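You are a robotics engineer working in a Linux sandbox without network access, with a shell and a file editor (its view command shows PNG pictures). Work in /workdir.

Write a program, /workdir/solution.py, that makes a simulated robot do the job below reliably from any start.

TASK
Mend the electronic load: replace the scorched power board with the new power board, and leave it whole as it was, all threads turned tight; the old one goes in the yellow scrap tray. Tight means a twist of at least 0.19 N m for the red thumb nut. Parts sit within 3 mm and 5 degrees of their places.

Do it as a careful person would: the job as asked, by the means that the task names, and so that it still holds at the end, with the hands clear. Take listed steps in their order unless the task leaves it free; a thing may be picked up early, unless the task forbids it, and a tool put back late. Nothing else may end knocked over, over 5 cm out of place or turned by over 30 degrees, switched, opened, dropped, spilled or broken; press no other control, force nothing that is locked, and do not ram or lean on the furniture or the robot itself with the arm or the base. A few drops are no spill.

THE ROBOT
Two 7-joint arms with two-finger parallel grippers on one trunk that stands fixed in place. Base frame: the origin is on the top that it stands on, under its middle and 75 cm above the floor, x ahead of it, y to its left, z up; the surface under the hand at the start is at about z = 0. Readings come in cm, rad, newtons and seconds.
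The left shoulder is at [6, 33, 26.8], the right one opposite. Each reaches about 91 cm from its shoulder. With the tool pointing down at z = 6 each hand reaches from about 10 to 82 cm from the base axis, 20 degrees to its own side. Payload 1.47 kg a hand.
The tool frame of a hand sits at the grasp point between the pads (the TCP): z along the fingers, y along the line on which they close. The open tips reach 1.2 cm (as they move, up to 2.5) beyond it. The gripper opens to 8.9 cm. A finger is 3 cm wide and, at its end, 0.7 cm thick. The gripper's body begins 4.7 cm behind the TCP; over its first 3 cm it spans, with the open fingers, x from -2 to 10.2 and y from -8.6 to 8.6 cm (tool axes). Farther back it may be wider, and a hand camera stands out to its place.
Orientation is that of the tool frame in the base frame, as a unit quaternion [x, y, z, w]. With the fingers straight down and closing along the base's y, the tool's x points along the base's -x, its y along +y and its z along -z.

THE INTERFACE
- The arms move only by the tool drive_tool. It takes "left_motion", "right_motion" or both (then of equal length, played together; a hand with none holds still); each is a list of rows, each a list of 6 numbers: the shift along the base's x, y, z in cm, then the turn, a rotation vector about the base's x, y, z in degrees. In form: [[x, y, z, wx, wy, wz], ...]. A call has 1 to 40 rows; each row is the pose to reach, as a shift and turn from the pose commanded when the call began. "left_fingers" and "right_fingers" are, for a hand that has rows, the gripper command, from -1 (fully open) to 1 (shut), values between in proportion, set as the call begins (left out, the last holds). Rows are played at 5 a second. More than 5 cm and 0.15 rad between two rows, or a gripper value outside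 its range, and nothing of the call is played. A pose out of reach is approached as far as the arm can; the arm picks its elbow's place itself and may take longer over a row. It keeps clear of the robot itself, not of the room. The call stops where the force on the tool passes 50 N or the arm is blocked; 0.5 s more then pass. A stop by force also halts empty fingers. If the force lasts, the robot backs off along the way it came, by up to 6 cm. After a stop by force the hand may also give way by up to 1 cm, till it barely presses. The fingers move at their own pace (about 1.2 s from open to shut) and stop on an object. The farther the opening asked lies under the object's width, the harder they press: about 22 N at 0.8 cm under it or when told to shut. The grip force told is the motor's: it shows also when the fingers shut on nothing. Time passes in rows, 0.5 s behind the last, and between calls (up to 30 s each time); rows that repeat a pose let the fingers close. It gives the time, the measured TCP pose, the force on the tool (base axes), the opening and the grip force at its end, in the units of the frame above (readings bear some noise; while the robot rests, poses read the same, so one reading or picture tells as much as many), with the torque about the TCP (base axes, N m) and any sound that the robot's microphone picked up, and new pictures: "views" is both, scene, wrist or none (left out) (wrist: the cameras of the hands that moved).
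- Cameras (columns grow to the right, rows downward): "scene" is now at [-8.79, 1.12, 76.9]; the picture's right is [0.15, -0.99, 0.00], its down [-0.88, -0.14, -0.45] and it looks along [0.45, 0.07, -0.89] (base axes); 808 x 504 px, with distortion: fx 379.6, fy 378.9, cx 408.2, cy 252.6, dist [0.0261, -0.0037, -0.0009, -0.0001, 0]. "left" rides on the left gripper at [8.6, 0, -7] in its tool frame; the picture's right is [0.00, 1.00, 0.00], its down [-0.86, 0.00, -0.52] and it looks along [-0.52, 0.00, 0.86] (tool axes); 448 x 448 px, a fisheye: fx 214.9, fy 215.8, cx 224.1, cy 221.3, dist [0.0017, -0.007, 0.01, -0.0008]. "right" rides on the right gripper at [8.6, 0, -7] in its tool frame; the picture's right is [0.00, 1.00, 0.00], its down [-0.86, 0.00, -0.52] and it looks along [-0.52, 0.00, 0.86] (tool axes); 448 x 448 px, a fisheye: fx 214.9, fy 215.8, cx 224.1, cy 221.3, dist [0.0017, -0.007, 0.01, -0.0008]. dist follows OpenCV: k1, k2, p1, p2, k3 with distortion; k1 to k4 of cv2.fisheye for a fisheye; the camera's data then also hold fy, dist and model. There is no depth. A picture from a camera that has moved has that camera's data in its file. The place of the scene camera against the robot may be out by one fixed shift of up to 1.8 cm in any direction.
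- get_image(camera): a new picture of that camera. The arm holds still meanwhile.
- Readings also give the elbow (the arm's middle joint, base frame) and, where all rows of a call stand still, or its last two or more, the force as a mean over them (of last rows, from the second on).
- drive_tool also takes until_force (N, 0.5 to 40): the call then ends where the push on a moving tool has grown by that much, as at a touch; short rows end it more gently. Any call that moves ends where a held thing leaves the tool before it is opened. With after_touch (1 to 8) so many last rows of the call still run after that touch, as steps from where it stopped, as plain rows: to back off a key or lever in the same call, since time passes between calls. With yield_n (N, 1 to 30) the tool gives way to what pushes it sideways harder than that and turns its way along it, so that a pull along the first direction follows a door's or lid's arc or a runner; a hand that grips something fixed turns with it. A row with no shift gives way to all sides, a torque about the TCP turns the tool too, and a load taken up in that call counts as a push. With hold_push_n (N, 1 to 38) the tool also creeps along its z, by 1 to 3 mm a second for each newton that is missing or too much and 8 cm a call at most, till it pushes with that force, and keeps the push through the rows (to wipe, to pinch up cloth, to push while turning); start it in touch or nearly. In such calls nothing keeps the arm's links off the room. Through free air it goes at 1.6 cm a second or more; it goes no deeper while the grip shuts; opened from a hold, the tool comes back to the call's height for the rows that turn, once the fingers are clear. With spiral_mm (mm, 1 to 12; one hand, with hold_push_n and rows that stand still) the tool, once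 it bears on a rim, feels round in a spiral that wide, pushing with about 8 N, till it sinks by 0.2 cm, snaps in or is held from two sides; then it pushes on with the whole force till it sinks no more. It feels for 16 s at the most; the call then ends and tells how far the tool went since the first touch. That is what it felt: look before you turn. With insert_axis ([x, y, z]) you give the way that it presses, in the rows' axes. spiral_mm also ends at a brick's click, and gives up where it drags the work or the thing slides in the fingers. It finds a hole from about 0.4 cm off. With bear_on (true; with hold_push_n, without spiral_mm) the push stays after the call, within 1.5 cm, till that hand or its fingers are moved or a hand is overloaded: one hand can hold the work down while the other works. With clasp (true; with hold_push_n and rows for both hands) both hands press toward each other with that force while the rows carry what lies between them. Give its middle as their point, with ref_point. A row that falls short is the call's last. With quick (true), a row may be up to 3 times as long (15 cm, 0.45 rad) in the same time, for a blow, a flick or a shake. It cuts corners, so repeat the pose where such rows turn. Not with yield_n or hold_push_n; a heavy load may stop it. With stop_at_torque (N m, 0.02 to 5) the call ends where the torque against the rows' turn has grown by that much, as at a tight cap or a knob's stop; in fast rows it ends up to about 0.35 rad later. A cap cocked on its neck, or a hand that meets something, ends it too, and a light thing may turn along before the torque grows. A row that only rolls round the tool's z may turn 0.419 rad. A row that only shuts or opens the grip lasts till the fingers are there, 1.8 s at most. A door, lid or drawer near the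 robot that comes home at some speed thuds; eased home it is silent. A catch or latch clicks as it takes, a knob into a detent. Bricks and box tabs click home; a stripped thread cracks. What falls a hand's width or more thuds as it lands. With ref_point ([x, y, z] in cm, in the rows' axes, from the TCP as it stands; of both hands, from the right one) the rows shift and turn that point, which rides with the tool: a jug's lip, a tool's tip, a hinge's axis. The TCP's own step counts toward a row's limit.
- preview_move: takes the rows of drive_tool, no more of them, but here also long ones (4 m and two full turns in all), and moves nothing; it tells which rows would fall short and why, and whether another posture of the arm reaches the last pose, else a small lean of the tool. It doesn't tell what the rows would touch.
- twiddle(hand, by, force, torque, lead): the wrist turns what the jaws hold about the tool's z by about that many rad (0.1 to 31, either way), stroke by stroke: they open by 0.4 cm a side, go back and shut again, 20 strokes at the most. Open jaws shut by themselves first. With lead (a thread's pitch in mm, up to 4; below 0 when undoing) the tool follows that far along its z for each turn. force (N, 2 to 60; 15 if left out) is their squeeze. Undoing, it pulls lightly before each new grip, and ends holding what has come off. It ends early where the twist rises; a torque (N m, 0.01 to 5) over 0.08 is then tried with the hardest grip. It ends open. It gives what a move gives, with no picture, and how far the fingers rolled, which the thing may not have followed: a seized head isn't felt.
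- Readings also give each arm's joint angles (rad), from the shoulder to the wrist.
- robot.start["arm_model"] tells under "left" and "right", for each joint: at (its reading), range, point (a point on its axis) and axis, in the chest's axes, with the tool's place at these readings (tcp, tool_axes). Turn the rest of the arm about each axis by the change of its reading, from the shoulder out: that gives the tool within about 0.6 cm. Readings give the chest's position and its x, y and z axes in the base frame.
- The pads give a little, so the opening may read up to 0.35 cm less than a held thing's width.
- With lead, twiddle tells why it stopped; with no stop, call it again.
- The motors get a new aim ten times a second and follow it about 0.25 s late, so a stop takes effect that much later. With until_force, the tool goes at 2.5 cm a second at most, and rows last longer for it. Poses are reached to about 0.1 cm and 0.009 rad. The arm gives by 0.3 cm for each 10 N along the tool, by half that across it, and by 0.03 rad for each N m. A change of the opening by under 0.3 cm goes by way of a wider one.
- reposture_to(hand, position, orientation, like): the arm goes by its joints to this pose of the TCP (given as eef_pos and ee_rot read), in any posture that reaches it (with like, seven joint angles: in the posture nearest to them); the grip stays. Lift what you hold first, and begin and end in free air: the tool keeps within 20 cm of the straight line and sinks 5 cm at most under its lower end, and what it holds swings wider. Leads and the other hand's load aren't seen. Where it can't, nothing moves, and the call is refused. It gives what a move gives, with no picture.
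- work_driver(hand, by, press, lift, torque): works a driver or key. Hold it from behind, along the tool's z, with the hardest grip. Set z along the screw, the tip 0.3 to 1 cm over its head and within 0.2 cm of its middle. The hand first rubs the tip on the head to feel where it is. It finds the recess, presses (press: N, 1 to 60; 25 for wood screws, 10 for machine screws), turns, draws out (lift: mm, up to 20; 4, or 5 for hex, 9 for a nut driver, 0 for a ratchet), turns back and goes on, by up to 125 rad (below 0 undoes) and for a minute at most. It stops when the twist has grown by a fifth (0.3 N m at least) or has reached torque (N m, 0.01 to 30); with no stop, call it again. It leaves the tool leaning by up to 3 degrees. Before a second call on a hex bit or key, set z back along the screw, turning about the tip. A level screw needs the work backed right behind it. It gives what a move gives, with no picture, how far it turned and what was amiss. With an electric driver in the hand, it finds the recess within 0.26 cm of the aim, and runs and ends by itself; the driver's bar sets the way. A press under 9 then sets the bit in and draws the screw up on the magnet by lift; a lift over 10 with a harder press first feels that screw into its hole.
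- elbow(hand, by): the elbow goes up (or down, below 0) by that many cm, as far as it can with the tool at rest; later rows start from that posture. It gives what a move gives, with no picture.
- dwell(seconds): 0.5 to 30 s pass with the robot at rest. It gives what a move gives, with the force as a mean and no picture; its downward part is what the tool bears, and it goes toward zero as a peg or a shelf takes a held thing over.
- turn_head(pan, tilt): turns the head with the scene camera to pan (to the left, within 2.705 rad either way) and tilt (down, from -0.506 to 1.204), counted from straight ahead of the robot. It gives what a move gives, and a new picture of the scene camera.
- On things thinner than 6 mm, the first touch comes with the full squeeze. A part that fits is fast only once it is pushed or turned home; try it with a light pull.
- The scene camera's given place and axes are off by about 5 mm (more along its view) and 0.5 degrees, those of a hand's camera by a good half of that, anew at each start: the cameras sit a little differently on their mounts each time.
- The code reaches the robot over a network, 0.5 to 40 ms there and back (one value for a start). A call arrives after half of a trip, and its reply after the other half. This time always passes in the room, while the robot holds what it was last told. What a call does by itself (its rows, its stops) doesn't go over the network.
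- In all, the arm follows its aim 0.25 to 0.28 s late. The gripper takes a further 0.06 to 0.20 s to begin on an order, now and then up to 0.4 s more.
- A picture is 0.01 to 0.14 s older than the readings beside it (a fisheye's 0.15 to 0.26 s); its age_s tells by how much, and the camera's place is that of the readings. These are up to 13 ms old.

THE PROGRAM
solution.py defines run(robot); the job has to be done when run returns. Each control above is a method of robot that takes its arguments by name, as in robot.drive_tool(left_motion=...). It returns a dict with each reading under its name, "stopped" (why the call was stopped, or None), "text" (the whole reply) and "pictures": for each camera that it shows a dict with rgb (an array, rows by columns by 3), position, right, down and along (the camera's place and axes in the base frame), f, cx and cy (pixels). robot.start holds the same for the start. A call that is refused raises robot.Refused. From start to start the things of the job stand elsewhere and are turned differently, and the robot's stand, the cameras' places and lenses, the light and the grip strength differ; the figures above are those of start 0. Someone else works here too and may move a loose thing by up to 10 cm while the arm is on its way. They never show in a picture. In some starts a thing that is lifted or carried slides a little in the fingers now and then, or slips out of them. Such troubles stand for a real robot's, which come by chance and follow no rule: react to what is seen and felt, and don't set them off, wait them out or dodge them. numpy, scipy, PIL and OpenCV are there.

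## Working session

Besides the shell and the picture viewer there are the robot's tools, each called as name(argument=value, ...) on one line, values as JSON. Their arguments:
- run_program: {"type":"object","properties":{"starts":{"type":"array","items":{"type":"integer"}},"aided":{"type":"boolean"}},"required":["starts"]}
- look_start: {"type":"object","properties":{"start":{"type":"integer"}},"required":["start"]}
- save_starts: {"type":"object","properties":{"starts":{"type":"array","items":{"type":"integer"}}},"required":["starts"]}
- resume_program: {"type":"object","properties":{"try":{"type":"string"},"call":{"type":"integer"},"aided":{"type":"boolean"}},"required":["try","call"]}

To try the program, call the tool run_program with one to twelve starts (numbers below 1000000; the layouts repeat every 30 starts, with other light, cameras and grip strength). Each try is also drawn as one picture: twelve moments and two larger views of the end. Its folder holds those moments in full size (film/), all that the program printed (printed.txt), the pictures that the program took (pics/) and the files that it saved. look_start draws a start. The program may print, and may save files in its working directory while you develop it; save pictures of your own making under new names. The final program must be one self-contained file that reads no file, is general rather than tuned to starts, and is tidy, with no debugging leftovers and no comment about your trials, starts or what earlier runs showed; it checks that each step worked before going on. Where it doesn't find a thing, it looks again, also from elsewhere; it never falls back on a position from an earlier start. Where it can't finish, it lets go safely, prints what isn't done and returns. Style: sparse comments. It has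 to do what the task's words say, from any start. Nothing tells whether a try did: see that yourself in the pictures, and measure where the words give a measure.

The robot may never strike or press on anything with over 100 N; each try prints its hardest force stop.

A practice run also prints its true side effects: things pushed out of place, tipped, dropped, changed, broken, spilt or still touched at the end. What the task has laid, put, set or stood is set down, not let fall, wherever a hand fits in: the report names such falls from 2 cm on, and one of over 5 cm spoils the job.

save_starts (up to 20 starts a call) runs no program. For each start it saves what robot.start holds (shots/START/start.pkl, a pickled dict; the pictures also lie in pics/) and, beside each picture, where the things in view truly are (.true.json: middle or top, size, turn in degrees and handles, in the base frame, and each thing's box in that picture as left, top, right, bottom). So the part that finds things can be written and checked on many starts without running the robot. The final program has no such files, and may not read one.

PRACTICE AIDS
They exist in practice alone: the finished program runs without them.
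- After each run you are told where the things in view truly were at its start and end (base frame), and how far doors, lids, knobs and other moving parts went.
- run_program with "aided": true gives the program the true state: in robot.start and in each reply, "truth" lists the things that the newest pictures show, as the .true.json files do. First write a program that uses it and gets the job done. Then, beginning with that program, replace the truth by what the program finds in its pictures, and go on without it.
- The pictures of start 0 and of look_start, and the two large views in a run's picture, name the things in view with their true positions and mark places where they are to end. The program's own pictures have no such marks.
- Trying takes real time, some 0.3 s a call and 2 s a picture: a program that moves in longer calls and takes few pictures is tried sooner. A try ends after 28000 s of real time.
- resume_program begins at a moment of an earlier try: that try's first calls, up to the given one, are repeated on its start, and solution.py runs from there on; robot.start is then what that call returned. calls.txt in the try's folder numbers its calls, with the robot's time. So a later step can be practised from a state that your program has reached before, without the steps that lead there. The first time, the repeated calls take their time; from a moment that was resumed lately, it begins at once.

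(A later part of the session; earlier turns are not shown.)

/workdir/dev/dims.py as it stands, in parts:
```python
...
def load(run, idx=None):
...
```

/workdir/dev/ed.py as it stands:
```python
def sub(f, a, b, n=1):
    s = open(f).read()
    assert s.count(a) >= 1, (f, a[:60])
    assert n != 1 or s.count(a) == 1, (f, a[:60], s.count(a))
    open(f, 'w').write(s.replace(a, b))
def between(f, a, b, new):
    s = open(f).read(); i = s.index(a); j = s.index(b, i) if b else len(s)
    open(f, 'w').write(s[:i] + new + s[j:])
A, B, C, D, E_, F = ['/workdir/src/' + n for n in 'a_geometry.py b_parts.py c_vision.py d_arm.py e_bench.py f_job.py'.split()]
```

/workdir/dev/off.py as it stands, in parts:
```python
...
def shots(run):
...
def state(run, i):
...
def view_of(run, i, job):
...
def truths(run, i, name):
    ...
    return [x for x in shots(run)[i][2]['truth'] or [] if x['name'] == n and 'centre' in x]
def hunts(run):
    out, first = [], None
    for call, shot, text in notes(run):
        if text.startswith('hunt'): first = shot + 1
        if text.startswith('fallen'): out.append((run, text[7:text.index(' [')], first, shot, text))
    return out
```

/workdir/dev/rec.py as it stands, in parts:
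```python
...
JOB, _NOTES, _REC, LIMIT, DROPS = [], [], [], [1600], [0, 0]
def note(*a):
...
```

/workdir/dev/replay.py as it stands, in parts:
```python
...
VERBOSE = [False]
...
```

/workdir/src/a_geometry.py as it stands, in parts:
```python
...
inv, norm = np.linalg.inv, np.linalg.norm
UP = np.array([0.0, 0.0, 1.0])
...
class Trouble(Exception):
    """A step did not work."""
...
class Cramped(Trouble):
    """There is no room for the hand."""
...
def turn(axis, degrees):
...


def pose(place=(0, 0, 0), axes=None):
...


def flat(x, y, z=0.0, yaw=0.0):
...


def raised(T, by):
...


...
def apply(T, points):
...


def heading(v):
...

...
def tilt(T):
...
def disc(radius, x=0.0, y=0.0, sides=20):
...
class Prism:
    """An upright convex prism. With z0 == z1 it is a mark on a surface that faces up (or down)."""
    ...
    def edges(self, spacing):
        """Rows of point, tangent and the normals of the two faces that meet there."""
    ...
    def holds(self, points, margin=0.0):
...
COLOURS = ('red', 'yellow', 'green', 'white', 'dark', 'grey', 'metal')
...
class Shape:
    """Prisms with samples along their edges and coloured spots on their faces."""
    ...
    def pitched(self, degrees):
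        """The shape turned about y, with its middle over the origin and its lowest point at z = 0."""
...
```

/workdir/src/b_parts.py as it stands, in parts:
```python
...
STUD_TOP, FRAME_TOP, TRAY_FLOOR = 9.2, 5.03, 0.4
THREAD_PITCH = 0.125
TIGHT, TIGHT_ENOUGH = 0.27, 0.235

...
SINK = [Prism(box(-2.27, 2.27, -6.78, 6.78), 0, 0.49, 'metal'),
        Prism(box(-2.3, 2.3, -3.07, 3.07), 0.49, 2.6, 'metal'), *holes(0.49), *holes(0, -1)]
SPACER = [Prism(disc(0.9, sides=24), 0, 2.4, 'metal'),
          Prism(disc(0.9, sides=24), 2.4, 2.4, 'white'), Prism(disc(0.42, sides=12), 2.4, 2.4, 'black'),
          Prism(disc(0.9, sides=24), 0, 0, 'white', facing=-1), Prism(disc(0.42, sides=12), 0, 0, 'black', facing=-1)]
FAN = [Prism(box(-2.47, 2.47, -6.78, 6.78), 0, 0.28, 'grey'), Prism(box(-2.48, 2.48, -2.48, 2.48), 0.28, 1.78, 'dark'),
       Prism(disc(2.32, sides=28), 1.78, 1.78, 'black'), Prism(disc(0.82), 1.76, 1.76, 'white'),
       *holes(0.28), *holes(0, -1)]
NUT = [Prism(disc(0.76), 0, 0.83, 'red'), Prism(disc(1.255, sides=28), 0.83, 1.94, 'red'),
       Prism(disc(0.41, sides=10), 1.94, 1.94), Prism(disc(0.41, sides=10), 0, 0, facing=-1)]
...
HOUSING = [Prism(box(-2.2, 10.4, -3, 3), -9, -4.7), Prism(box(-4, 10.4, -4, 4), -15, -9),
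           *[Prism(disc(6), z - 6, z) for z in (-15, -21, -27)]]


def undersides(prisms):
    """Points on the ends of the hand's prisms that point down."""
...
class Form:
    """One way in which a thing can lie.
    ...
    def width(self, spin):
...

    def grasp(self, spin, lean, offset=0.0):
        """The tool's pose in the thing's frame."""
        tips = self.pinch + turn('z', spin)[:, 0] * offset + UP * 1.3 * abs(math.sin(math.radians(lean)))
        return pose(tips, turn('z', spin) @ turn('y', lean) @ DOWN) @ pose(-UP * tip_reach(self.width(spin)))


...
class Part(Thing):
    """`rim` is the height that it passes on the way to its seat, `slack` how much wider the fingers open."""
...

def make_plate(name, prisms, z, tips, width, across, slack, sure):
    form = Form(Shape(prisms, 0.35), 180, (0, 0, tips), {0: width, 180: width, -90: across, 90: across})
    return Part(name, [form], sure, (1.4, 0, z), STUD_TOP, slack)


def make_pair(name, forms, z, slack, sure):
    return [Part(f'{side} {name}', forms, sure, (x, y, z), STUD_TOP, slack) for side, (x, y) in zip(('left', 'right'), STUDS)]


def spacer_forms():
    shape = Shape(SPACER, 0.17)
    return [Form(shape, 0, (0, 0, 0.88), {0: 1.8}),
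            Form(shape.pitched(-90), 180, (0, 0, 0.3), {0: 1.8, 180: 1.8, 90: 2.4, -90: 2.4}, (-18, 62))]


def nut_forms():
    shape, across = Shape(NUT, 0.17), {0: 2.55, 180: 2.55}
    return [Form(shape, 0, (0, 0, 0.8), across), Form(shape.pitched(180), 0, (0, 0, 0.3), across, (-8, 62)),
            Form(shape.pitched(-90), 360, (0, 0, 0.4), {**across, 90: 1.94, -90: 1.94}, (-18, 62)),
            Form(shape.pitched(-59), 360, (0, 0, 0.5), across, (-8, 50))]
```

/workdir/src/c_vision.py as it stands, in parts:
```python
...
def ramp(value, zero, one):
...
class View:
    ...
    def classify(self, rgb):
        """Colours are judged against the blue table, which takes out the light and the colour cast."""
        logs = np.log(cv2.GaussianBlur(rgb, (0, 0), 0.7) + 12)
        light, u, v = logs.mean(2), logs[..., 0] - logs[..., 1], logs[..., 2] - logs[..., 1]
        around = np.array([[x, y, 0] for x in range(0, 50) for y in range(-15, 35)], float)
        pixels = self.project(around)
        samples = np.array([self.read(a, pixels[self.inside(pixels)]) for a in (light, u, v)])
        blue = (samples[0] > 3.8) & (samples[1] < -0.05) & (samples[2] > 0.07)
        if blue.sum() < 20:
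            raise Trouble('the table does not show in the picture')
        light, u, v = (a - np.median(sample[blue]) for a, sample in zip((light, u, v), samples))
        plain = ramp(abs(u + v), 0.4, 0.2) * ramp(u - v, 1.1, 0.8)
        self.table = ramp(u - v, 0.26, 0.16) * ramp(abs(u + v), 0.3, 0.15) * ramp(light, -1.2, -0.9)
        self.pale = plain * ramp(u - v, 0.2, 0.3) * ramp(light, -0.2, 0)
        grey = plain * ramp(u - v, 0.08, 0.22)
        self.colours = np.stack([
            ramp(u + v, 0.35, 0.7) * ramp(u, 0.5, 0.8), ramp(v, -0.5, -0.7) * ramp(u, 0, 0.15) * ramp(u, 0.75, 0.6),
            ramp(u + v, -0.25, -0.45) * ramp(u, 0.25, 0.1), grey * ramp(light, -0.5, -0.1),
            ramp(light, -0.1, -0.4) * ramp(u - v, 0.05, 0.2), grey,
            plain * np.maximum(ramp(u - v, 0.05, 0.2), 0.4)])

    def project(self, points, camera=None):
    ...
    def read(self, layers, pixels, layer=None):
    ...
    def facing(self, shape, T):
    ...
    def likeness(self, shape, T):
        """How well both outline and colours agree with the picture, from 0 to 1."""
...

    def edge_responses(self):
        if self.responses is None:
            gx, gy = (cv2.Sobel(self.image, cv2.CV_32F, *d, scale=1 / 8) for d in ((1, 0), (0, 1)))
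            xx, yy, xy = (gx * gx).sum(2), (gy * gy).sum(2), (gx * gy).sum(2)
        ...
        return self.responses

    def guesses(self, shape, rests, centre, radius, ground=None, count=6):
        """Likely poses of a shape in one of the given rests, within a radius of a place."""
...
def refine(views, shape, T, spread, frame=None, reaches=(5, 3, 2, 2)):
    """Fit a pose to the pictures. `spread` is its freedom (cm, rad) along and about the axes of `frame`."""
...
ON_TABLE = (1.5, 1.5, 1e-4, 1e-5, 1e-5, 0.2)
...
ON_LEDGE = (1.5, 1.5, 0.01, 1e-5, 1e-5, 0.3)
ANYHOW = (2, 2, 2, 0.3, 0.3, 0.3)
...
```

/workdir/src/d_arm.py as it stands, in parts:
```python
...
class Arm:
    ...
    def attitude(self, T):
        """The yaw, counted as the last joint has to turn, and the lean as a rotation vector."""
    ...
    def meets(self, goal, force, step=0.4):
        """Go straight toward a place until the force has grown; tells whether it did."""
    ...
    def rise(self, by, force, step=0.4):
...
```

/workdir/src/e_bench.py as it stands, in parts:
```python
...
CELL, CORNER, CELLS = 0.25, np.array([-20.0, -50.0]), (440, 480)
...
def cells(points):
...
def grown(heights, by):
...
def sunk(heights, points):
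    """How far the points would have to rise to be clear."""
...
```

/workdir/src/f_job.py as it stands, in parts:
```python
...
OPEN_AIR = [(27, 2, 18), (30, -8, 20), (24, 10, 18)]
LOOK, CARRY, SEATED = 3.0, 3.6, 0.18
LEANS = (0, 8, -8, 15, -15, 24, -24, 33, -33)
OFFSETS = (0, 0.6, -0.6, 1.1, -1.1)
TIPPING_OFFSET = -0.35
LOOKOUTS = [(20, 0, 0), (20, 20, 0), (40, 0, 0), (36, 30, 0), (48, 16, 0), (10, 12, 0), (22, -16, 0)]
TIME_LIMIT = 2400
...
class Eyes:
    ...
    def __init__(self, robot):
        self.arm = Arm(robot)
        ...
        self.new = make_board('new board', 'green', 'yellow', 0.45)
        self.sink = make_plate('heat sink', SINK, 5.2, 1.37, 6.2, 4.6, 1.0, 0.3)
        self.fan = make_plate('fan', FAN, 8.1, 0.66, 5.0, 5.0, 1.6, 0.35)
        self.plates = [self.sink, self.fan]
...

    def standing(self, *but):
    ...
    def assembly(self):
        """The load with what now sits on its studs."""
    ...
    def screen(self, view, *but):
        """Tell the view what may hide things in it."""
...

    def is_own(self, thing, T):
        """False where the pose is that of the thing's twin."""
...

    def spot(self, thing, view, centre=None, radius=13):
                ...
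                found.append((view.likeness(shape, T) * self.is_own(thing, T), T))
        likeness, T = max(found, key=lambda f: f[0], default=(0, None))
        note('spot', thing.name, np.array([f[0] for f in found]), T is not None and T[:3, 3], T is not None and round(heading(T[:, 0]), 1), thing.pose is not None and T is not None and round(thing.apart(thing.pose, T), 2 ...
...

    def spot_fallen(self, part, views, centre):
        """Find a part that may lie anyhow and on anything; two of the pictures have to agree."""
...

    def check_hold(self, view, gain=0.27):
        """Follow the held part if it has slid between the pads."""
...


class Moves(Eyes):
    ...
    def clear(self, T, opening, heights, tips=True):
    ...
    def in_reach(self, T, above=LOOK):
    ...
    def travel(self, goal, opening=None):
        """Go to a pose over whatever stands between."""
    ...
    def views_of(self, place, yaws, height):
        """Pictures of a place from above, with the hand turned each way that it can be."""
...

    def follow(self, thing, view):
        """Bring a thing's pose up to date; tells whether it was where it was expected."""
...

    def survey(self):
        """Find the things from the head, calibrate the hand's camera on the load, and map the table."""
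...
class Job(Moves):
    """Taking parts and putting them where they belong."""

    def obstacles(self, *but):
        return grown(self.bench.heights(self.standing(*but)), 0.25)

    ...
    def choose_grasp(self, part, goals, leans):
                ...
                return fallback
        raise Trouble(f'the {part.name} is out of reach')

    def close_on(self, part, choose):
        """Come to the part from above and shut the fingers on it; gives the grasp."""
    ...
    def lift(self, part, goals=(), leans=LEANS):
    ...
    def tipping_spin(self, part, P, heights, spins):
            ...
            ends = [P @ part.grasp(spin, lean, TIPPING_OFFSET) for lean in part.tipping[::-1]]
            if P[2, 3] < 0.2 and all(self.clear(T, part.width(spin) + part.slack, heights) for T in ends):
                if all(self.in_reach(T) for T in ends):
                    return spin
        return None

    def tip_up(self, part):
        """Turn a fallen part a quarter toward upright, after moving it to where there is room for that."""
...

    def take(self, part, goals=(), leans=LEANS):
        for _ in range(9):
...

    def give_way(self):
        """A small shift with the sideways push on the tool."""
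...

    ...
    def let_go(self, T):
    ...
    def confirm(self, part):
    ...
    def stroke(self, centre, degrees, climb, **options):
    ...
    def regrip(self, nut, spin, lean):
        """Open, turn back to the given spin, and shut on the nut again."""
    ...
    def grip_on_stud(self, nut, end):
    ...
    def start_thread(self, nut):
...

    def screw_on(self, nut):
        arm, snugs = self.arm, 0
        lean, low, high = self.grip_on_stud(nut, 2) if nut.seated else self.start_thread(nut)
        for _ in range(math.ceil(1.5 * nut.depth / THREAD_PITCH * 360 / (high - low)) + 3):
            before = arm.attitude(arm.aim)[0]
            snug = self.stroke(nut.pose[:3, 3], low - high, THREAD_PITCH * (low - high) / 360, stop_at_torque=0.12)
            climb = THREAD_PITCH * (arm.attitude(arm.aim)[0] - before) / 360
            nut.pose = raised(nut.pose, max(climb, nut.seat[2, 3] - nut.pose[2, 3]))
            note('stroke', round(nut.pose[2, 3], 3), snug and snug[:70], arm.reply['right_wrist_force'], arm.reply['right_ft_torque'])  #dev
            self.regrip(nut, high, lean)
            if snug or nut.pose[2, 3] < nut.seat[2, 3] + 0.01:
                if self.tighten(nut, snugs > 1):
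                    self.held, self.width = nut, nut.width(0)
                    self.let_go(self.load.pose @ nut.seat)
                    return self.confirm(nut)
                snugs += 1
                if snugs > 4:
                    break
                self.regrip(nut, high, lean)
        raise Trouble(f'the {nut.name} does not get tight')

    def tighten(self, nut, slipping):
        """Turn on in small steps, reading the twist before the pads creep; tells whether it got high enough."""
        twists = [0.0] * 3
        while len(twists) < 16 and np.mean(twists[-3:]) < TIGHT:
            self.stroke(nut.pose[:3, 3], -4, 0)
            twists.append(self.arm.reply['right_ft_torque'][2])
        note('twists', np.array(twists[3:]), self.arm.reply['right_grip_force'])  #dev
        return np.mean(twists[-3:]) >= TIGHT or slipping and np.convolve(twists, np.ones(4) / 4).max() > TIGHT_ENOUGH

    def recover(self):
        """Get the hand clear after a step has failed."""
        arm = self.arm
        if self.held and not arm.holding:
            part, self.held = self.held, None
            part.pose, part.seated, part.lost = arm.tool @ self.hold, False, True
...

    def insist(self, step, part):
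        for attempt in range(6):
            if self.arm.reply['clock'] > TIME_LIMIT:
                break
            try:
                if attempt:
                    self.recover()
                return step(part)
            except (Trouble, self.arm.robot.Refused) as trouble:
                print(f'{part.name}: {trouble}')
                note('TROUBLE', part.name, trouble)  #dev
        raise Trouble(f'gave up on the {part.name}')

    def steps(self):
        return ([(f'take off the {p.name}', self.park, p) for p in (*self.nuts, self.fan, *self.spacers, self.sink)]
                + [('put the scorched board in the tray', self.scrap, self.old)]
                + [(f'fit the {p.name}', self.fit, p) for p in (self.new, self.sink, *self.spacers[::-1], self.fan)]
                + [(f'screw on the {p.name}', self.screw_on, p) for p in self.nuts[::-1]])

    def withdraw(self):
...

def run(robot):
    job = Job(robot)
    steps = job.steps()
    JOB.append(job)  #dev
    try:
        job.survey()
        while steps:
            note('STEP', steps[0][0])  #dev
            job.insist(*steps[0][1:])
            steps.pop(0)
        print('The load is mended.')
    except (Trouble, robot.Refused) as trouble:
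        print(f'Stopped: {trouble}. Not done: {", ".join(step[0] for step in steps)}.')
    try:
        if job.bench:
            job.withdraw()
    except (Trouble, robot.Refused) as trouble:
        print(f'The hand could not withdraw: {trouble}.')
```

View /workdir/runs/022_start101/film.png

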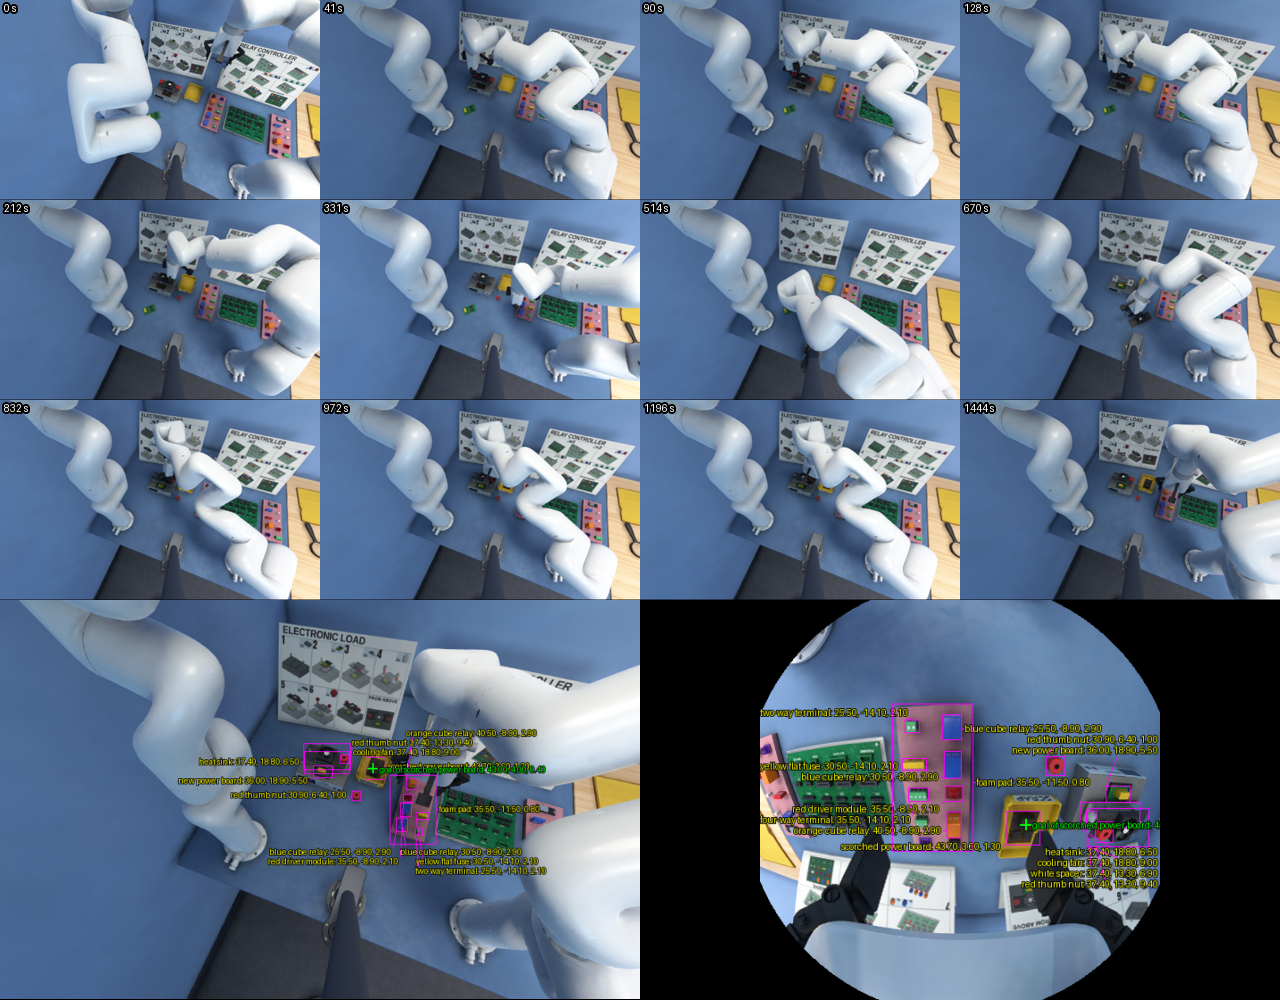

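```bash
cd /workdir; cp -r src /tmp/src_022; cat > /tmp/e.py <<'EOF'
exec(open('/workdir/dev/ed.py').read())
# parts
sub(B, '''           *[Prism(disc(6), z - 6, z) for z in (-15, -21, -27)]]
''', '''           *[Prism(disc(6), z - 6, z) for z in (-15, -21, -27)]]
WRIST = Prism(disc(13.5), -25, -24.7)
''')
sub(B, '''    def grasp(self, spin, lean, offset=0.0):
        """The tool's pose in the thing's frame."""
        tips = self.pinch + turn('z', spin)[:, 0] * offset + UP * 1.3 * abs(math.sin(math.radians(lean)))
''', '''    def grasp(self, spin, lean, offset=(0, 0)):
        """The tool's pose in the thing's frame; the offset is along the pads and upward."""
        tips = self.pinch + turn('z', spin)[:, 0] * offset[0] + UP * (offset[1] + 1.3 * abs(math.sin(math.radians(lean))))
''')
between(B, 'def make_plate', 'def make_pair', '''def plate_form(prisms, tips, width, across):
    return Form(Shape(prisms, 0.35), 180, (0, 0, tips), {0: width, 180: width, -90: across, 90: across})


def sink_forms():
    upright = plate_form(SINK, 1.37, 6.2, 4.6)
    return [upright, Form(upright.shape.pitched(-90), 360, (-0.6, 0, 1.5), {0: 6.2, 180: 6.2}, (-18, 55))]


''')
between(B, 'def spacer_forms', None, '''def spacer_forms():
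    shape = Shape(SPACER, 0.17)
    lying = shape.pitched(-90)
    lying.spots = np.array([[x, y, 1.75, *UP, COLOURS.index('white')]
                            for x in np.linspace(-0.9, 0.9, 7) for y in (-0.4, -0.15, 0.15, 0.4)]) + [0, 0, 0.06, 0, 0, 0, 0]
    return [Form(shape, 0, (0, 0, 0.88), {0: 1.8}),
            Form(lying, 180, (0, 0, 0.3), {0: 1.8, 180: 1.8, 90: 2.4, -90: 2.4}, (-18, 55))]


def nut_forms():
    shape, across = Shape(NUT, 0.17), {0: 2.55, 180: 2.55}
    return [Form(shape, 0, (0, 0, 0.8), across), Form(shape.pitched(180), 0, (0, 0, 0.3), across, (-15, 55)),
            Form(shape.pitched(-90), 360, (0, 0, 0.4), {**across, 90: 1.94, -90: 1.94}, (-18, 55)),
            Form(shape.pitched(-59), 360, (0, 0, 0.5), across, (-8, 48))]
''')
sub(B, '''[[x, y, 1.75, *UP, COLOURS.index('white')]
                            for x in np.linspace(-0.9, 0.9, 7) for y in (-0.4, -0.15, 0.15, 0.4)]) + [0, 0, 0.06, 0, 0, 0, 0]''', '''[[x, y, 1.8, *UP, COLOURS.index('white')]
                            for x in np.linspace(-0.9, 0.9, 7) for y in (-0.35, -0.12, 0.12, 0.35)])''')
# vision
sub(C, '''    def edge_responses(self):''', '''    def amid_table(self, shape, T):
        """How much of the ground round a shape shows as bare table, from 0 to 1."""
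        points, middle = apply(T, shape.edges[::3, :3]) * [1, 1, 0], apply(T, shape.middle) * [1, 1, 0]
        points += 0.9 * (points - middle) / (norm(points - middle, axis=1)[:, None] + 1e-6)
        points = points[self.seen(points, [(shape.solids, T)])]
        return (self.read(self.table, self.project(points)).sum() + 1) / (len(points) + 1)

    def edge_responses(self):''')
# job
sub(F, "OFFSETS = (0, 0.6, -0.6, 1.1, -1.1)\nTIPPING_OFFSET = -0.35", "OFFSETS = [(along, up) for up in (0, 0.45) for along in (0, 0.6, -0.6, 1.1, -1.1)]\nTIPPING_OFFSET = (-0.35, 0)")
sub(F, '''        self.sink = make_plate('heat sink', SINK, 5.2, 1.37, 6.2, 4.6, 1.0, 0.3)
        self.fan = make_plate('fan', FAN, 8.1, 0.66, 5.0, 5.0, 1.6, 0.35)''', '''        self.sink = Part('heat sink', sink_forms(), 0.3, (1.4, 0, 5.2), STUD_TOP, 1.0)
        self.fan = Part('fan', [plate_form(FAN, 0.66, 5.0, 5.0)], 0.35, (1.4, 0, 8.1), STUD_TOP, 1.6)''')
between(F, '    def is_own', '        likeness, T = max(found, key=lambda f: f[0], default=(0, None))', '''    def has_room(self, thing, shape, T):
        """False where a part would be inside the table or another thing, such as its twin."""
        core = apply(T, shape.middle + 0.7 * (shape.points - shape.middle))
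        inside = [solid.holds(apply(inv(t.pose), core)) for t in self.standing(thing) for solid in t.solids]
        return thing not in self.parts or np.any(inside + [core[:, 2] < -0.2], 0).mean() < 0.12

    def credit(self, view, shape, T):
        """The likeness, less where the surroundings do not bear it out."""
        on_table = apply(T, shape.corners)[:, 2].min() < 0.3
        return view.likeness(shape, T) * (0.5 + 0.5 * ramp(view.amid_table(shape, T), 0.2, 0.6) if on_table else 0.8)

    def spot(self, thing, view, centre=None, radius=13):
        """Find a thing in a picture, where it is expected or else round about; tells whether that worked."""
        shape, found = thing.shape, []
        if thing.pose is not None:
            self.screen(view, thing)
            T = refine([view], shape, thing.pose, ON_TABLE, reaches=(8, 5, 3, 2, 2))
            found.append((view.likeness(shape, T) + 0.08, T))
        if not found or found[0][0] < thing.sure + 0.25:
            stays = bool(found) and found[0][0] > thing.sure + 0.08
            self.screen(view, thing, *[p for p in self.parts if p.seated and thing is self.load])
            shape = self.assembly() if thing is self.load else shape
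            for T in view.guesses(shape, thing.rests(), thing.pose[:3, 3] if centre is None else centre, radius):
                T = refine([view], shape, T, ON_TABLE)
                elsewhere = stays and norm((T - thing.pose)[:3, 3]) > shape.radius
                merit = self.credit(view, shape, T) if thing in self.parts else view.likeness(shape, T)
                found.append((merit * self.has_room(thing, shape, T) - 0.12 * elsewhere, T))
''')
between(F, '    def spot_fallen', '    def check_hold', '''    def fallen(self, part, views, centre):
        """The merit, form and pose of the best sighting of a part that may lie anyhow; two pictures have to agree."""
        ground = self.bench.heights([t for t in self.standing(part) if not t.round], clutter=False)
        found = [(0, None, None)]
        for view in views:
            self.screen(view, part)
        for form in part.forms:
            shape, rests, spread, levels = form.shape, form.rests(), ON_LEDGE, [ground]
            if not part.round and not form.tipping:
                slopes = [pose(UP, turn(axis, a)) for axis in 'xy' for a in (-20, 20)]
                rests, spread = rests + [T @ slope for T in rests[::2] for slope in slopes], ANYHOW
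                levels = [ground * 0, np.minimum(ground, 4.6), grown(ground, 1)]
            for view, level in [(view, level) for view in views[-2:] for level in levels]:
                for T in view.guesses(shape, rests, centre, 20, lambda p: level[cells(p)], 5):
                    T = refine([view], shape, T, spread, reaches=(8, 5, 3, 2))
                    if view.likeness(shape, T) > 0.6 * part.sure and self.has_room(part, shape, T):
                        T = refine(views, shape, T, spread, reaches=(8, 5, 3, 2, 2))
                        second, best = sorted(self.credit(v, shape, T) for v in views)[-2:]
                        found.append((min((best + second) / 2, 1.3 * second) * self.has_room(part, shape, T), form, T))
        note('fallen', part.name, [(round(float(f[0]), 2), part.forms.index(f[1]), *f[2][:3, 3].round(1).tolist()) for f in sorted(found[1:], key=lambda f: -f[0])[:6]])  #dev
        return max(found, key=lambda f: f[0])

''')
between(F, '    def hunt', '    def follow', '''    def sightings(self, place):
        """Growing sets of pictures: round a place from several sides, then all over the table."""
        for count, place in enumerate([place, *np.array(LOOKOUTS, float)]):
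            views = []
            for view in self.views_of(place, (-20, -160) if count else (-20, -110, -200, -260, 20), 16):
                views.append(view)
                yield views, place

    def hunt(self, thing):
        note('hunt', thing.name)  #dev
        best = 0.7 * thing.sure, None, None
        for views, place in self.sightings(thing.middle()):
            if not thing.lost and self.spot(thing, views[-1], place, 18):
                return
            if thing in self.parts and len(views) > 1:
                best = max(best, self.fallen(thing, views, place), key=lambda f: f[0])
                if best[0] > thing.sure + 0.15:
                    break
        _, form, T = best
        if form is None:
            raise Trouble(f'the {thing.name} is nowhere to be seen')
        if tilt(T) < 3:
            T = flat(*T[:2, 3], T[2, 3] * (T[2, 3] > 0.25), heading(T[:, 0]))
        thing.form, thing.pose, thing.lost = form, T, False

''')
sub(F, "        raise Trouble(f'the {part.name} is out of reach')\n\n    def close_on", "        raise Cramped(f'the fingers cannot get round the {part.name}')\n\n    def close_on")
sub(F, '''            if P[2, 3] < 0.2 and all(self.clear(T, part.width(spin) + part.slack, heights) for T in ends):
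                if all(self.in_reach(T) for T in ends):
                    return spin
''', '''            if (P[2, 3] < 0.2 and all(self.clear(T, part.width(spin) + part.slack, heights) for T in ends)
                    and sunk(heights, apply(ends[0], undersides([WRIST]))) < 0 and all(self.in_reach(T) for T in ends)):
                return spin
''')
between(F, '    def take', '    def give_way', '''    def way_out(self, part):
        """A short level shift that gets a part away from walls and toward the middle of the table."""
        body = apply(part.pose, part.shape.points)
        level = abs(self.bench.heights(self.standing(part)) - body[:, 2].min()) < 0.35
        room = cv2.distanceTransform(np.uint8(level), cv2.DIST_L2, 5) * CELL
        ways = [turn('z', a)[:, 0] * length for a in range(0, 360, 15) for length in (2.5, 5)]
        ways = [w for w in ways if all((room[cells(body + w * t)] == 0).sum() <= (room[cells(body)] == 0).sum()
                                       for t in (0.25, 0.5, 0.75, 1))]
        return max(ways, default=None, key=lambda w: min(room[cells(body + w)].min(), 2.5)
                   - 0.15 * norm((part.middle() + w - OPEN_AIR[0])[:2]))

    def drag(self, part):
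        """Draw a part that cannot be gripped into the open, with the shut fingertips on top of it."""
        arm, heights, way = self.arm, self.obstacles(part), self.way_out(part)
        body = apply(part.pose, part.shape.points)
        top = Form(part.shape, 0, body[body[:, 2] > body[:, 2].max() - 0.2].mean(0), {0: 0})
        touches = (top.grasp(spin, lean, offset) for lean in LEANS for offset in OFFSETS[:5] for spin in range(0, -360, -30))
        for T in touches if way is not None else ():
            if all(self.clear(pose(way * t) @ T, 0, heights) for t in (0, 0.5, 1)) and self.in_reach(T):
                note('drag', part.name, T[:3, 3], way)  #dev
                self.travel(raised(T, LOOK), 0)
                part.lost = True
                if arm.meets(raised(T, -0.6), 4, 0.15):
                    arm.meets(pose(way) @ arm.aim, 12)
                    part.pose = pose(way) @ part.pose
                arm.rise(LOOK, 8)
                return
        raise Trouble(f'the {part.name} is out of reach')

    def take(self, part, goals=(), leans=LEANS):
        for _ in range(10):
            if part.lost:
                self.hunt(part)
            if self.held is part and not part.tipping:
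                return
            try:
                self.tip_up(part) if part.tipping else self.lift(part, goals, leans)
            except Cramped:
                if part.seated:
                    raise
                self.drag(part)
        raise Trouble(f'the {part.name} cannot be taken up')

''')
between(F, '    def screw_on', '    def recover', '''    def screw_on(self, nut):
        arm, twists = self.arm, []
        lean, low, high = self.grip_on_stud(nut, 2) if nut.seated else self.start_thread(nut)
        for _ in range(math.ceil(1.5 * nut.depth / THREAD_PITCH * 360 / (high - low)) + 3):
            before = arm.attitude(arm.aim)[0]
            snug = self.stroke(nut.pose[:3, 3], low - high, THREAD_PITCH * (low - high) / 360, stop_at_torque=0.12)
            climb = THREAD_PITCH * (arm.attitude(arm.aim)[0] - before) / 360
            nut.pose = raised(nut.pose, max(climb, nut.seat[2, 3] - nut.pose[2, 3]))
            note('stroke', round(nut.pose[2, 3], 3), snug and snug[:70], arm.reply['right_wrist_force'], arm.reply['right_ft_torque'])  #dev
            self.regrip(nut, high, lean)
            if snug or nut.pose[2, 3] < nut.seat[2, 3] + 0.01:
                if self.tighten(nut, twists):
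                    self.held, self.width = nut, nut.width(0)
                    self.let_go(self.load.pose @ nut.seat)
                    return self.confirm(nut)
                if len(twists) > 5 * TIGHTENING_STEPS:
                    break
                self.regrip(nut, high, lean)
        raise Trouble(f'the {nut.name} does not get tight')

    def tighten(self, nut, twists):
        """Turn on in small steps and add the twists to the list; tells whether they show a tight nut.

        Where the pads slip over the knurls before the full twist is there, the peaks have to be high enough.
        """
        for _ in range(TIGHTENING_STEPS):
            self.stroke(nut.pose[:3, 3], -4, 0)
            twists.append(self.arm.reply['right_ft_torque'][2])
            if sum(twists[-3:]) / 3 >= TIGHT:
                note('twists', np.array(twists), self.arm.reply['right_grip_force'])  #dev
                return True
        note('twists', np.array(twists), self.arm.reply['right_grip_force'])  #dev
        return len(twists) >= 3 * TIGHTENING_STEPS and np.mean(sorted(twists)[-8:]) > TIGHT_ENOUGH

''')
sub(B, "TIGHT, TIGHT_ENOUGH = 0.27, 0.235", "TIGHT, TIGHT_ENOUGH, TIGHTENING_STEPS = 0.27, 0.235, 13")
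between(F, 'def run(robot)', None, '''def run(robot):
    job = Job(robot)
    JOB.append(job)  #dev
    undone = job.steps()
    try:
        job.survey()
        for name, step, part in job.steps():
            note('STEP', name)  #dev
            if job.insist(step, part):
                undone.remove((name, step, part))
            elif step != job.screw_on or job.held:
                break
    except (Trouble, robot.Refused) as trouble:
        print(f'Stopped: {trouble}.')
    print(f'Not done: {", ".join(step[0] for step in undone)}.' if undone else 'The load is mended.')
    try:
        if job.bench:
            job.withdraw()
    except (Trouble, robot.Refused) as trouble:
        print(f'The hand could not withdraw: {trouble}.')
''')
between(F, '    def insist', '    def steps', '''    def insist(self, step, part):
        """Try a step until it works; tells whether it did."""
        for _ in range(6):
            if self.arm.reply['clock'] > TIME_LIMIT:
                break
            try:
                if self.upset:
                    self.recover()
                self.upset = False
                step(part)
                return True
            except (Trouble, self.arm.robot.Refused) as trouble:
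                print(f'{part.name}: {trouble}')
                note('TROUBLE', part.name, trouble)  #dev
                self.upset = True
        return False

''')
sub(F, '''    """Taking parts and putting them where they belong."""
''', '''    """Taking parts and putting them where they belong."""

    upset = False
''')
EOF
python3 /tmp/e.py && cat > dev/t_fallen.py <<'EOF'
exec(open('/workdir/dev/off.py').read())
VERBOSE[0] = True
runs = sys.argv[1:]
for run in runs:
    seen = set()
    for _, name, a, b, text in hunts(run):
        if run.endswith('115') and a > 28: continue
        job = state(run, b); part = next(p for p in job.parts if p.name == name)
        views = [view_of(run, i, job) for i in range(a, b + 1)]; t0 = time.time()
        print(run, a, b, end=' '); job.fallen(part, views, part.middle())
        print('      truth', [(x['centre'], x['tilt']) for x in truths(run, b, name)], 'from', part.middle(), round(time.time() - t0))
EOF
export OMP_NUM_THREADS=1 OPENBLAS_NUM_THREADS=1; (python3 dev/t_fallen.py 022_start{113,115,77,80,91} > /tmp/f1.txt 2>&1 &  python3 dev/t_fallen.py 022_start{101,90,95,97,100} > /tmp/f2.txt 2>&1; wait); cat /tmp/f1.txt /tmp/f2.txt | cut -c1-250
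```

```text
022_start113 16 17 fallen left spacer [(0.43, 1, 26.0, 16.9, 7.8), (0.4, 1, 26.2, 16.8, 7.8), (0.38, 1, 26.0, 17.1, 7.8), (0.32, 0, 27.6, 17.0, 7.8), (0.31, 0, 27.0, 17.0, 7.8), (0.3, 0, 26.0, 17.4, 7.8)]
      truth [([13.2, 6.3, 0.8], 90), ([27.4, 13.4, 6.9], 0)] from [27.18  9.16 14.47] 2
022_start115 23 24 fallen heat sink [(0.51, 0, 14.3, 10.9, 1.5), (0.51, 0, 14.3, 10.8, 1.4), (0.51, 0, 14.3, 10.8, 1.4), (0.5, 0, 14.4, 10.8, 1.4), (0.5, 0, 14.4, 10.8, 1.4), (0.36, 0, 32.1, 19.9, 6.8)]
      truth [([24.6, 18.5, 2.3], 90)] from [30.06 18.4   8.74] 8
022_start115 27 28 fallen heat sink [(0.44, 1, 24.6, 18.5, -0.0), (0.44, 1, 24.6, 18.5, 0.0), (0.44, 1, 24.6, 18.5, 0.0), (0.34, 0, 32.1, 14.0, 5.3), (0.31, 0, 32.1, 14.0, 5.3), (0.3, 1, 25.8, 18.4, -0.0)]
      truth [([24.6, 18.5, 2.3], 90)] from [14.05  9.74  1.3 ] 10
022_start77 8 9 fallen left nut [(0.58, 0, 26.8, 7.7, 2.8), (0.58, 0, 26.8, 7.7, 2.8), (0.41, 3, 27.1, 7.5, 2.8), (0.4, 3, 27.1, 7.5, 2.8), (0.39, 3, 27.1, 7.5, 2.8), (0.38, 3, 26.8, 7.3, 2.8)]
      truth [([26.9, 7.7, 3.8], 0), ([27.4, 13.4, 9.4], 0)] from [27.02  6.17 14.9 ] 4
022_start77 21 22 fallen left spacer [(0.6, 1, 23.7, 23.7, 4.5), (0.59, 1, 23.7, 23.7, 4.5), (0.42, 1, 25.7, 24.6, 5.7), (0.33, 0, 31.8, 10.3, -0.0), (0.17, 1, 21.6, 23.1, 4.5), (0.15, 0, 23.6, 23.5, 4.5)]
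      truth [([23.8, 23.7, 5.4], 90), ([27.4, 13.4, 6.9], 0)] from [23.47 21.66 10.52] 1
022_start80 20 21 fallen right spacer [(0.57, 1, 22.1, 5.9, -0.0), (0.57, 1, 22.1, 5.9, -0.0), (0.56, 1, 22.1, 5.9, -0.0), (0.49, 0, 22.0, 6.1, -0.0), (0.39, 0, 21.8, 6.7, -0.0), (0.34, 1, 30.6, 18.4, 5.7)]
      truth [([21.1, 18.0, 1.2], 0), ([22.0, 6.1, 0.8], 90)] from [24.97  6.22  4.79] 2
022_start80 26 27 fallen right spacer [(0.72, 1, 12.8, -10.8, -0.0), (0.71, 1, 12.8, -10.8, -0.0), (0.71, 1, 12.8, -10.8, -0.0), (0.54, 1, 9.8, -29.4, -0.0), (0.49, 1, 2.4, -29.4, -0.0), (0.48, 1, 2.4, -29.3, -0.0)]
      truth [([12.8, -10.7, 0.8], 90)] from [  4.59 -13.     5.05] 2
022_start80 41 42 fallen right spacer [(0.7, 0, 4.9, -12.9, 0.0), (0.69, 0, 4.9, -12.9, 0.0), (0.48, 1, 1.7, -29.0, -0.0), (0.48, 0, 10.7, -30.2, -0.0), (0.47, 1, 2.4, -29.4, -0.0), (0.44, 0, 10.6, -30.2, -0.0)]
      truth [([5.0, -12.9, 1.2], 180)] from [  5.16 -12.87   1.45] 2
022_start80 66 67 fallen fan [(0.82, 0, 20.5, 18.7, 0.0), (0.82, 0, 20.5, 18.7, 0.0), (0.82, 0, 20.5, 18.7, 0.0), (0.82, 0, 20.5, 18.7, 0.0), (0.82, 0, 20.5, 18.7, 0.0), (0.82, 0, 20.5, 18.7, 0.0)]
      truth [([20.6, 18.6, 0.9], 0)] from [23.1  20.04  7.78] 13
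022_start91 8 9 fallen left nut [(0.74, 0, 36.8, 20.4, 9.9), (0.73, 0, 36.8, 20.4, 9.9), (0.48, 3, 37.0, 20.1, 9.9), (0.48, 3, 37.0, 20.1, 9.9), (0.47, 3, 37.0, 20.1, 9.9), (0.45, 3, 36.7, 20.1, 9.9)]
      truth [([36.7, 20.4, 10.9], 0), ([37.4, 13.4, 9.4], 0)] from [36.02 20.17 11.82] 3
022_start91 14 15 fallen right nut [(0.28, 0, 47.6, 6.9, 0.4), (0.2, 0, 35.5, -10.5, -0.0), (0.19, 0, 35.6, -10.5, -0.0), (0.16, 2, 35.6, -10.6, 0.0), (0.15, 1, 35.5, -9.6, -0.0), (0.14, 0, 35.7, -8.7, 0.0)]
      truth [([30.9, 6.0, 1.0], 0), ([47.3, 6.9, 1.6], 55)] from [35.99 10.54 11.25] 3
022_start91 14 16 fallen right nut [(0.27, 1, 47.6, 6.9, 0.4), (0.26, 0, 47.6, 6.9, 0.4), (0.17, 0, 35.6, -9.5, -0.0), (0.16, 0, 35.7, -9.5, -0.0), (0.14, 1, 35.2, -10.0, -0.0), (0.13, 0, 35.7, -8.7, 0.0)]
      truth [([30.9, 6.0, 1.0], 0), ([47.3, 6.9, 1.6], 55)] from [35.99 10.54 11.25] 3
022_start91 14 17 fallen right nut [(0.27, 0, 47.5, 6.8, 0.4), (0.27, 0, 47.5, 6.9, 0.4), (0.25, 1, 47.4, 7.2, 0.4), (0.24, 1, 47.4, 7.2, 0.4), (0.17, 0, 35.6, -9.5, -0.0), (0.14, 1, 35.2, -10.0, -0.0)]
      truth [([30.9, 6.0, 1.0], 0), ([47.3, 6.9, 1.6], 55)] from [35.99 10.54 11.25] 3
022_start91 14 18 fallen right nut [(0.38, 2, 47.3, 7.0, 0.4), (0.27, 0, 47.6, 6.9, 0.4), (0.27, 0, 47.6, 6.9, 0.4), (0.22, 2, 36.0, -10.6, 0.0), (0.22, 1, 47.5, 7.1, 0.4), (0.21, 0, 35.6, -10.2, -0.0)]
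      truth [([30.9, 6.0, 1.0], 0), ([47.3, 6.9, 1.6], 55)] from [35.99 10.54 11.25] 3
022_start101 11 12 fallen right nut [(0.9, 3, 32.0, 3.7, 0.0), (0.9, 3, 32.0, 3.7, 0.0), (0.9, 3, 32.0, 3.7, 0.0), (0.9, 3, 32.0, 3.7, 0.0), (0.9, 3, 32.0, 3.7, 0.0), (0.72, 0, 31.8, 3.9, 0.0)]
      truth [([30.9, 6.4, 1.0], 0), ([32.0, 3.8, 1.2], 55)] from [31.51  1.83  4.54] 3
022_start101 17 18 fallen right nut [(0.63, 2, 28.7, -5.5, -0.0), (0.57, 0, 28.7, -5.4, -0.0), (0.57, 0, 28.7, -5.4, -0.0), (0.57, 0, 28.7, -5.4, -0.0), (0.56, 2, 28.9, -5.9, -0.0), (0.56, 2, 28.9, -5.9, -0.0)]
      truth [([30.9, 6.4, 1.0], 0), ([28.8, -5.3, 1.3], 90)] from [24.65  9.65  4.91] 3
022_start101 23 24 fallen right nut [(0.75, 0, 24.8, 9.5, -0.0), (0.74, 0, 24.8, 9.5, 0.0), (0.55, 3, 25.1, 9.3, -0.0), (0.55, 3, 25.2, 9.3, -0.0), (0.55, 3, 25.1, 9.2, -0.0), (0.55, 3, 24.8, 9.1, -0.0)]
      truth [([30.9, 6.4, 1.0], 0), ([24.9, 9.6, 1.0], 0)] from [24.88  9.78  1.13] 3
022_start90 14 15 fallen fan [(0.77, 0, 33.3, 5.0, 2.4), (0.77, 0, 33.3, 5.0, 2.4), (0.77, 0, 33.3, 5.0, 2.4), (0.77, 0, 33.3, 5.0, 2.4), (0.77, 0, 33.3, 5.0, 2.4), (0.76, 0, 33.3, 5.1, 2.4)]
      truth [([33.3, 4.6, 3.2], 21)] from [32.85 10.72 11.08] 13
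022_start90 43 44 fallen left spacer [(0.64, 0, 38.3, 12.3, 4.5), (0.63, 0, 38.3, 12.3, 4.5), (0.61, 0, 26.7, 18.4, 0.0), (0.6, 0, 26.7, 18.4, 0.0), (0.36, 1, 35.5, 24.6, 5.7), (0.0, 1, 44.7, 8.3, 0.4)]
      truth [([26.8, 18.3, 1.2], 0), ([37.4, 13.4, 6.9], 0)] from [28.04 19.19  5.89] 1
022_start95 14 15 fallen fan [(0.3, 0, 25.1, 16.2, 1.2), (0.3, 0, 25.1, 16.2, 1.2), (0.3, 0, 25.1, 16.2, 1.1), (0.29, 0, 25.1, 16.2, 1.1), (0.0, 0, 35.8, 18.9, 7.7)]
      truth [([25.1, 16.1, 0.9], 180)] from [28.54 13.11  8.28] 12
022_start97 24 25 fallen heat sink [(0.58, 0, 48.6, 28.7, 2.2), (0.57, 0, 31.5, 26.3, 5.1), (0.57, 0, 31.5, 26.3, 5.1), (0.57, 0, 31.5, 26.3, 5.1), (0.57, 0, 31.4, 26.3, 5.1), (0.57, 0, 31.5, 26.3, 5.1)]
      truth [([31.3, 26.3, 6.5], 2)] from [31.99 25.24 11.52] 9
022_start97 27 28 fallen heat sink [(0.54, 0, 50.4, 19.2, 1.5), (0.54, 0, 49.8, 21.7, 1.7), (0.54, 0, 49.8, 21.7, 1.7), (0.52, 0, 50.5, 19.1, 1.4), (0.52, 0, 50.5, 19.1, 1.4), (0.5, 0, 49.2, 28.7, 0.3)]
      truth [([32.6, 16.3, 2.3], 90)] from [31.24 20.92 11.5 ] 9
022_start100 14 15 fallen fan [(0.84, 0, 18.3, 7.1, 0.2), (0.84, 0, 18.3, 7.1, 0.2), (0.84, 0, 18.3, 7.1, 0.2), (0.84, 0, 18.3, 7.1, 0.2), (0.84, 0, 18.3, 7.1, 0.2), (0.84, 0, 18.3, 7.1, 0.2)]
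      truth [([18.3, 7.1, 1.0], 2)] from [17.26  6.35  4.47] 13
022_start100 35 36 fallen heat sink [(0.72, 0, 24.0, 16.9, -0.1), (0.72, 0, 24.0, 16.9, -0.1), (0.71, 0, 24.0, 16.9, -0.1), (0.71, 0, 24.0, 16.9, -0.1), (0.71, 0, 24.0, 16.9, -0.1), (0.71, 0, 24.0, 16.9, -0.1)]
      truth [([24.0, 17.0, 1.3], 0)] from [25.67 17.25  4.85] 10
```

```bash
cd /workdir; cat > dev/t_light.py <<'EOF'
exec(open('/workdir/dev/off.py').read())
src = open('/workdir/src/c_vision.py').read().replace("        plain = ramp", "        self.light = light\n        plain = ramp"); exec(src)
out = {}
for run in ['016_start37', '016_start42', '016_start45', '016_start47', '016_start53', '022_start80', '022_start90', '022_start100', '022_start94', '022_start101']:
    sh = shots(run); job = state(run, 8); row = {}
    for i in range(8, len(sh), 2):
        st = sh[i][2]['state']
        for t in (job.load, job.tray, *job.parts):
            e = st['poses'][t.name]; t.pose, t.seated = e[:2]; t.lost = len(e) > 2 and (e[3] or e[2] > 0)
        job.held = next((p for p in job.parts if p.name == st['held']), None); job.hold = st['hold']; job.arm.reply = sh[i][3]
        v = view_of(run, i, job)
        for p in (job.sink, job.fan, *job.spacers):
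            if p not in job.standing() or norm(p.middle() - v.camera[:3, 3]) > 25: continue
            tr = truths(run, i, p.name)
            if not tr or min(norm(x['centre'] - p.middle()) for x in tr) > 0.3: continue
            job.screen(v, p); s = v.facing(p.shape, p.pose); s = s[v.seen(apply(p.pose, s[:, :3]), [])]
            if len(s) < 5: continue
            L = v.read(v.light, v.project(apply(p.pose, s[:, :3])))
            for up in (0, 1):
                m = (s[:, 5] > 0.5) == up
                if m.sum() > 2: row.setdefault((p.name.split()[-1], up), []).append(np.median(L[m]))
    print(run, {k: np.percentile(v, [0, 50, 100]).round(1).tolist() for k, v in sorted(row.items())})
EOF
python3 dev/t_light.py
```

```text
016_start37 {('fan', 1): [-1.1, -1.0, -0.4], ('sink', 1): [-0.6, -0.1, 0.3], ('spacer', 0): [-0.8, -0.2, 0.3], ('spacer', 1): [-0.2, 0.6, 0.6]}
016_start42 {('fan', 1): [-0.9, -0.6, -0.1], ('sink', 1): [-0.4, 0.0, 0.3], ('spacer', 0): [-0.8, -0.1, 0.4], ('spacer', 1): [-0.2, 0.7, 0.8]}
016_start45 {('fan', 1): [-1.1, -0.9, -0.4], ('sink', 1): [-0.4, -0.2, 0.6], ('spacer', 0): [-0.9, -0.2, 0.1], ('spacer', 1): [-0.3, 0.4, 0.8]}
016_start47 {('fan', 1): [-1.1, -0.8, -0.5], ('sink', 1): [-0.5, -0.1, 0.7], ('spacer', 0): [-0.9, -0.2, 0.3], ('spacer', 1): [-0.3, 0.5, 0.8]}
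016_start53 {('fan', 1): [-1.2, -0.9, -0.3], ('sink', 1): [-0.5, 0.1, 0.7], ('spacer', 0): [-0.8, -0.3, 0.1], ('spacer', 1): [-0.3, 0.4, 0.9]}
022_start80 {('fan', 1): [-1.1, -0.5, -0.2], ('sink', 1): [-0.5, -0.2, 0.3], ('spacer', 0): [-0.6, -0.2, 0.0], ('spacer', 1): [-0.3, 0.3, 0.7]}
022_start90 {('fan', 1): [-0.9, -0.7, -0.1], ('sink', 1): [-0.3, 0.1, 0.7], ('spacer', 0): [-0.8, 0.0, 0.3], ('spacer', 1): [-0.2, 0.6, 0.9]}
022_start100 {('fan', 1): [-1.0, -0.8, -0.0], ('sink', 1): [-0.4, -0.1, 0.6], ('spacer', 0): [-1.0, -0.1, 0.3], ('spacer', 1): [-0.2, 0.6, 0.9]}
022_start94 {('fan', 1): [-1.0, -0.4, -0.2], ('sink', 1): [-0.4, -0.0, 0.4], ('spacer', 0): [-0.4, -0.2, 0.2], ('spacer', 1): [-0.2, 0.6, 0.8]}
022_start101 {('fan', 1): [-1.0, -0.5, -0.2], ('sink', 1): [-0.6, -0.0, 0.5], ('spacer', 0): [-0.9, 0.0, 0.3], ('spacer', 1): [-0.2, 0.4, 0.8]}
```

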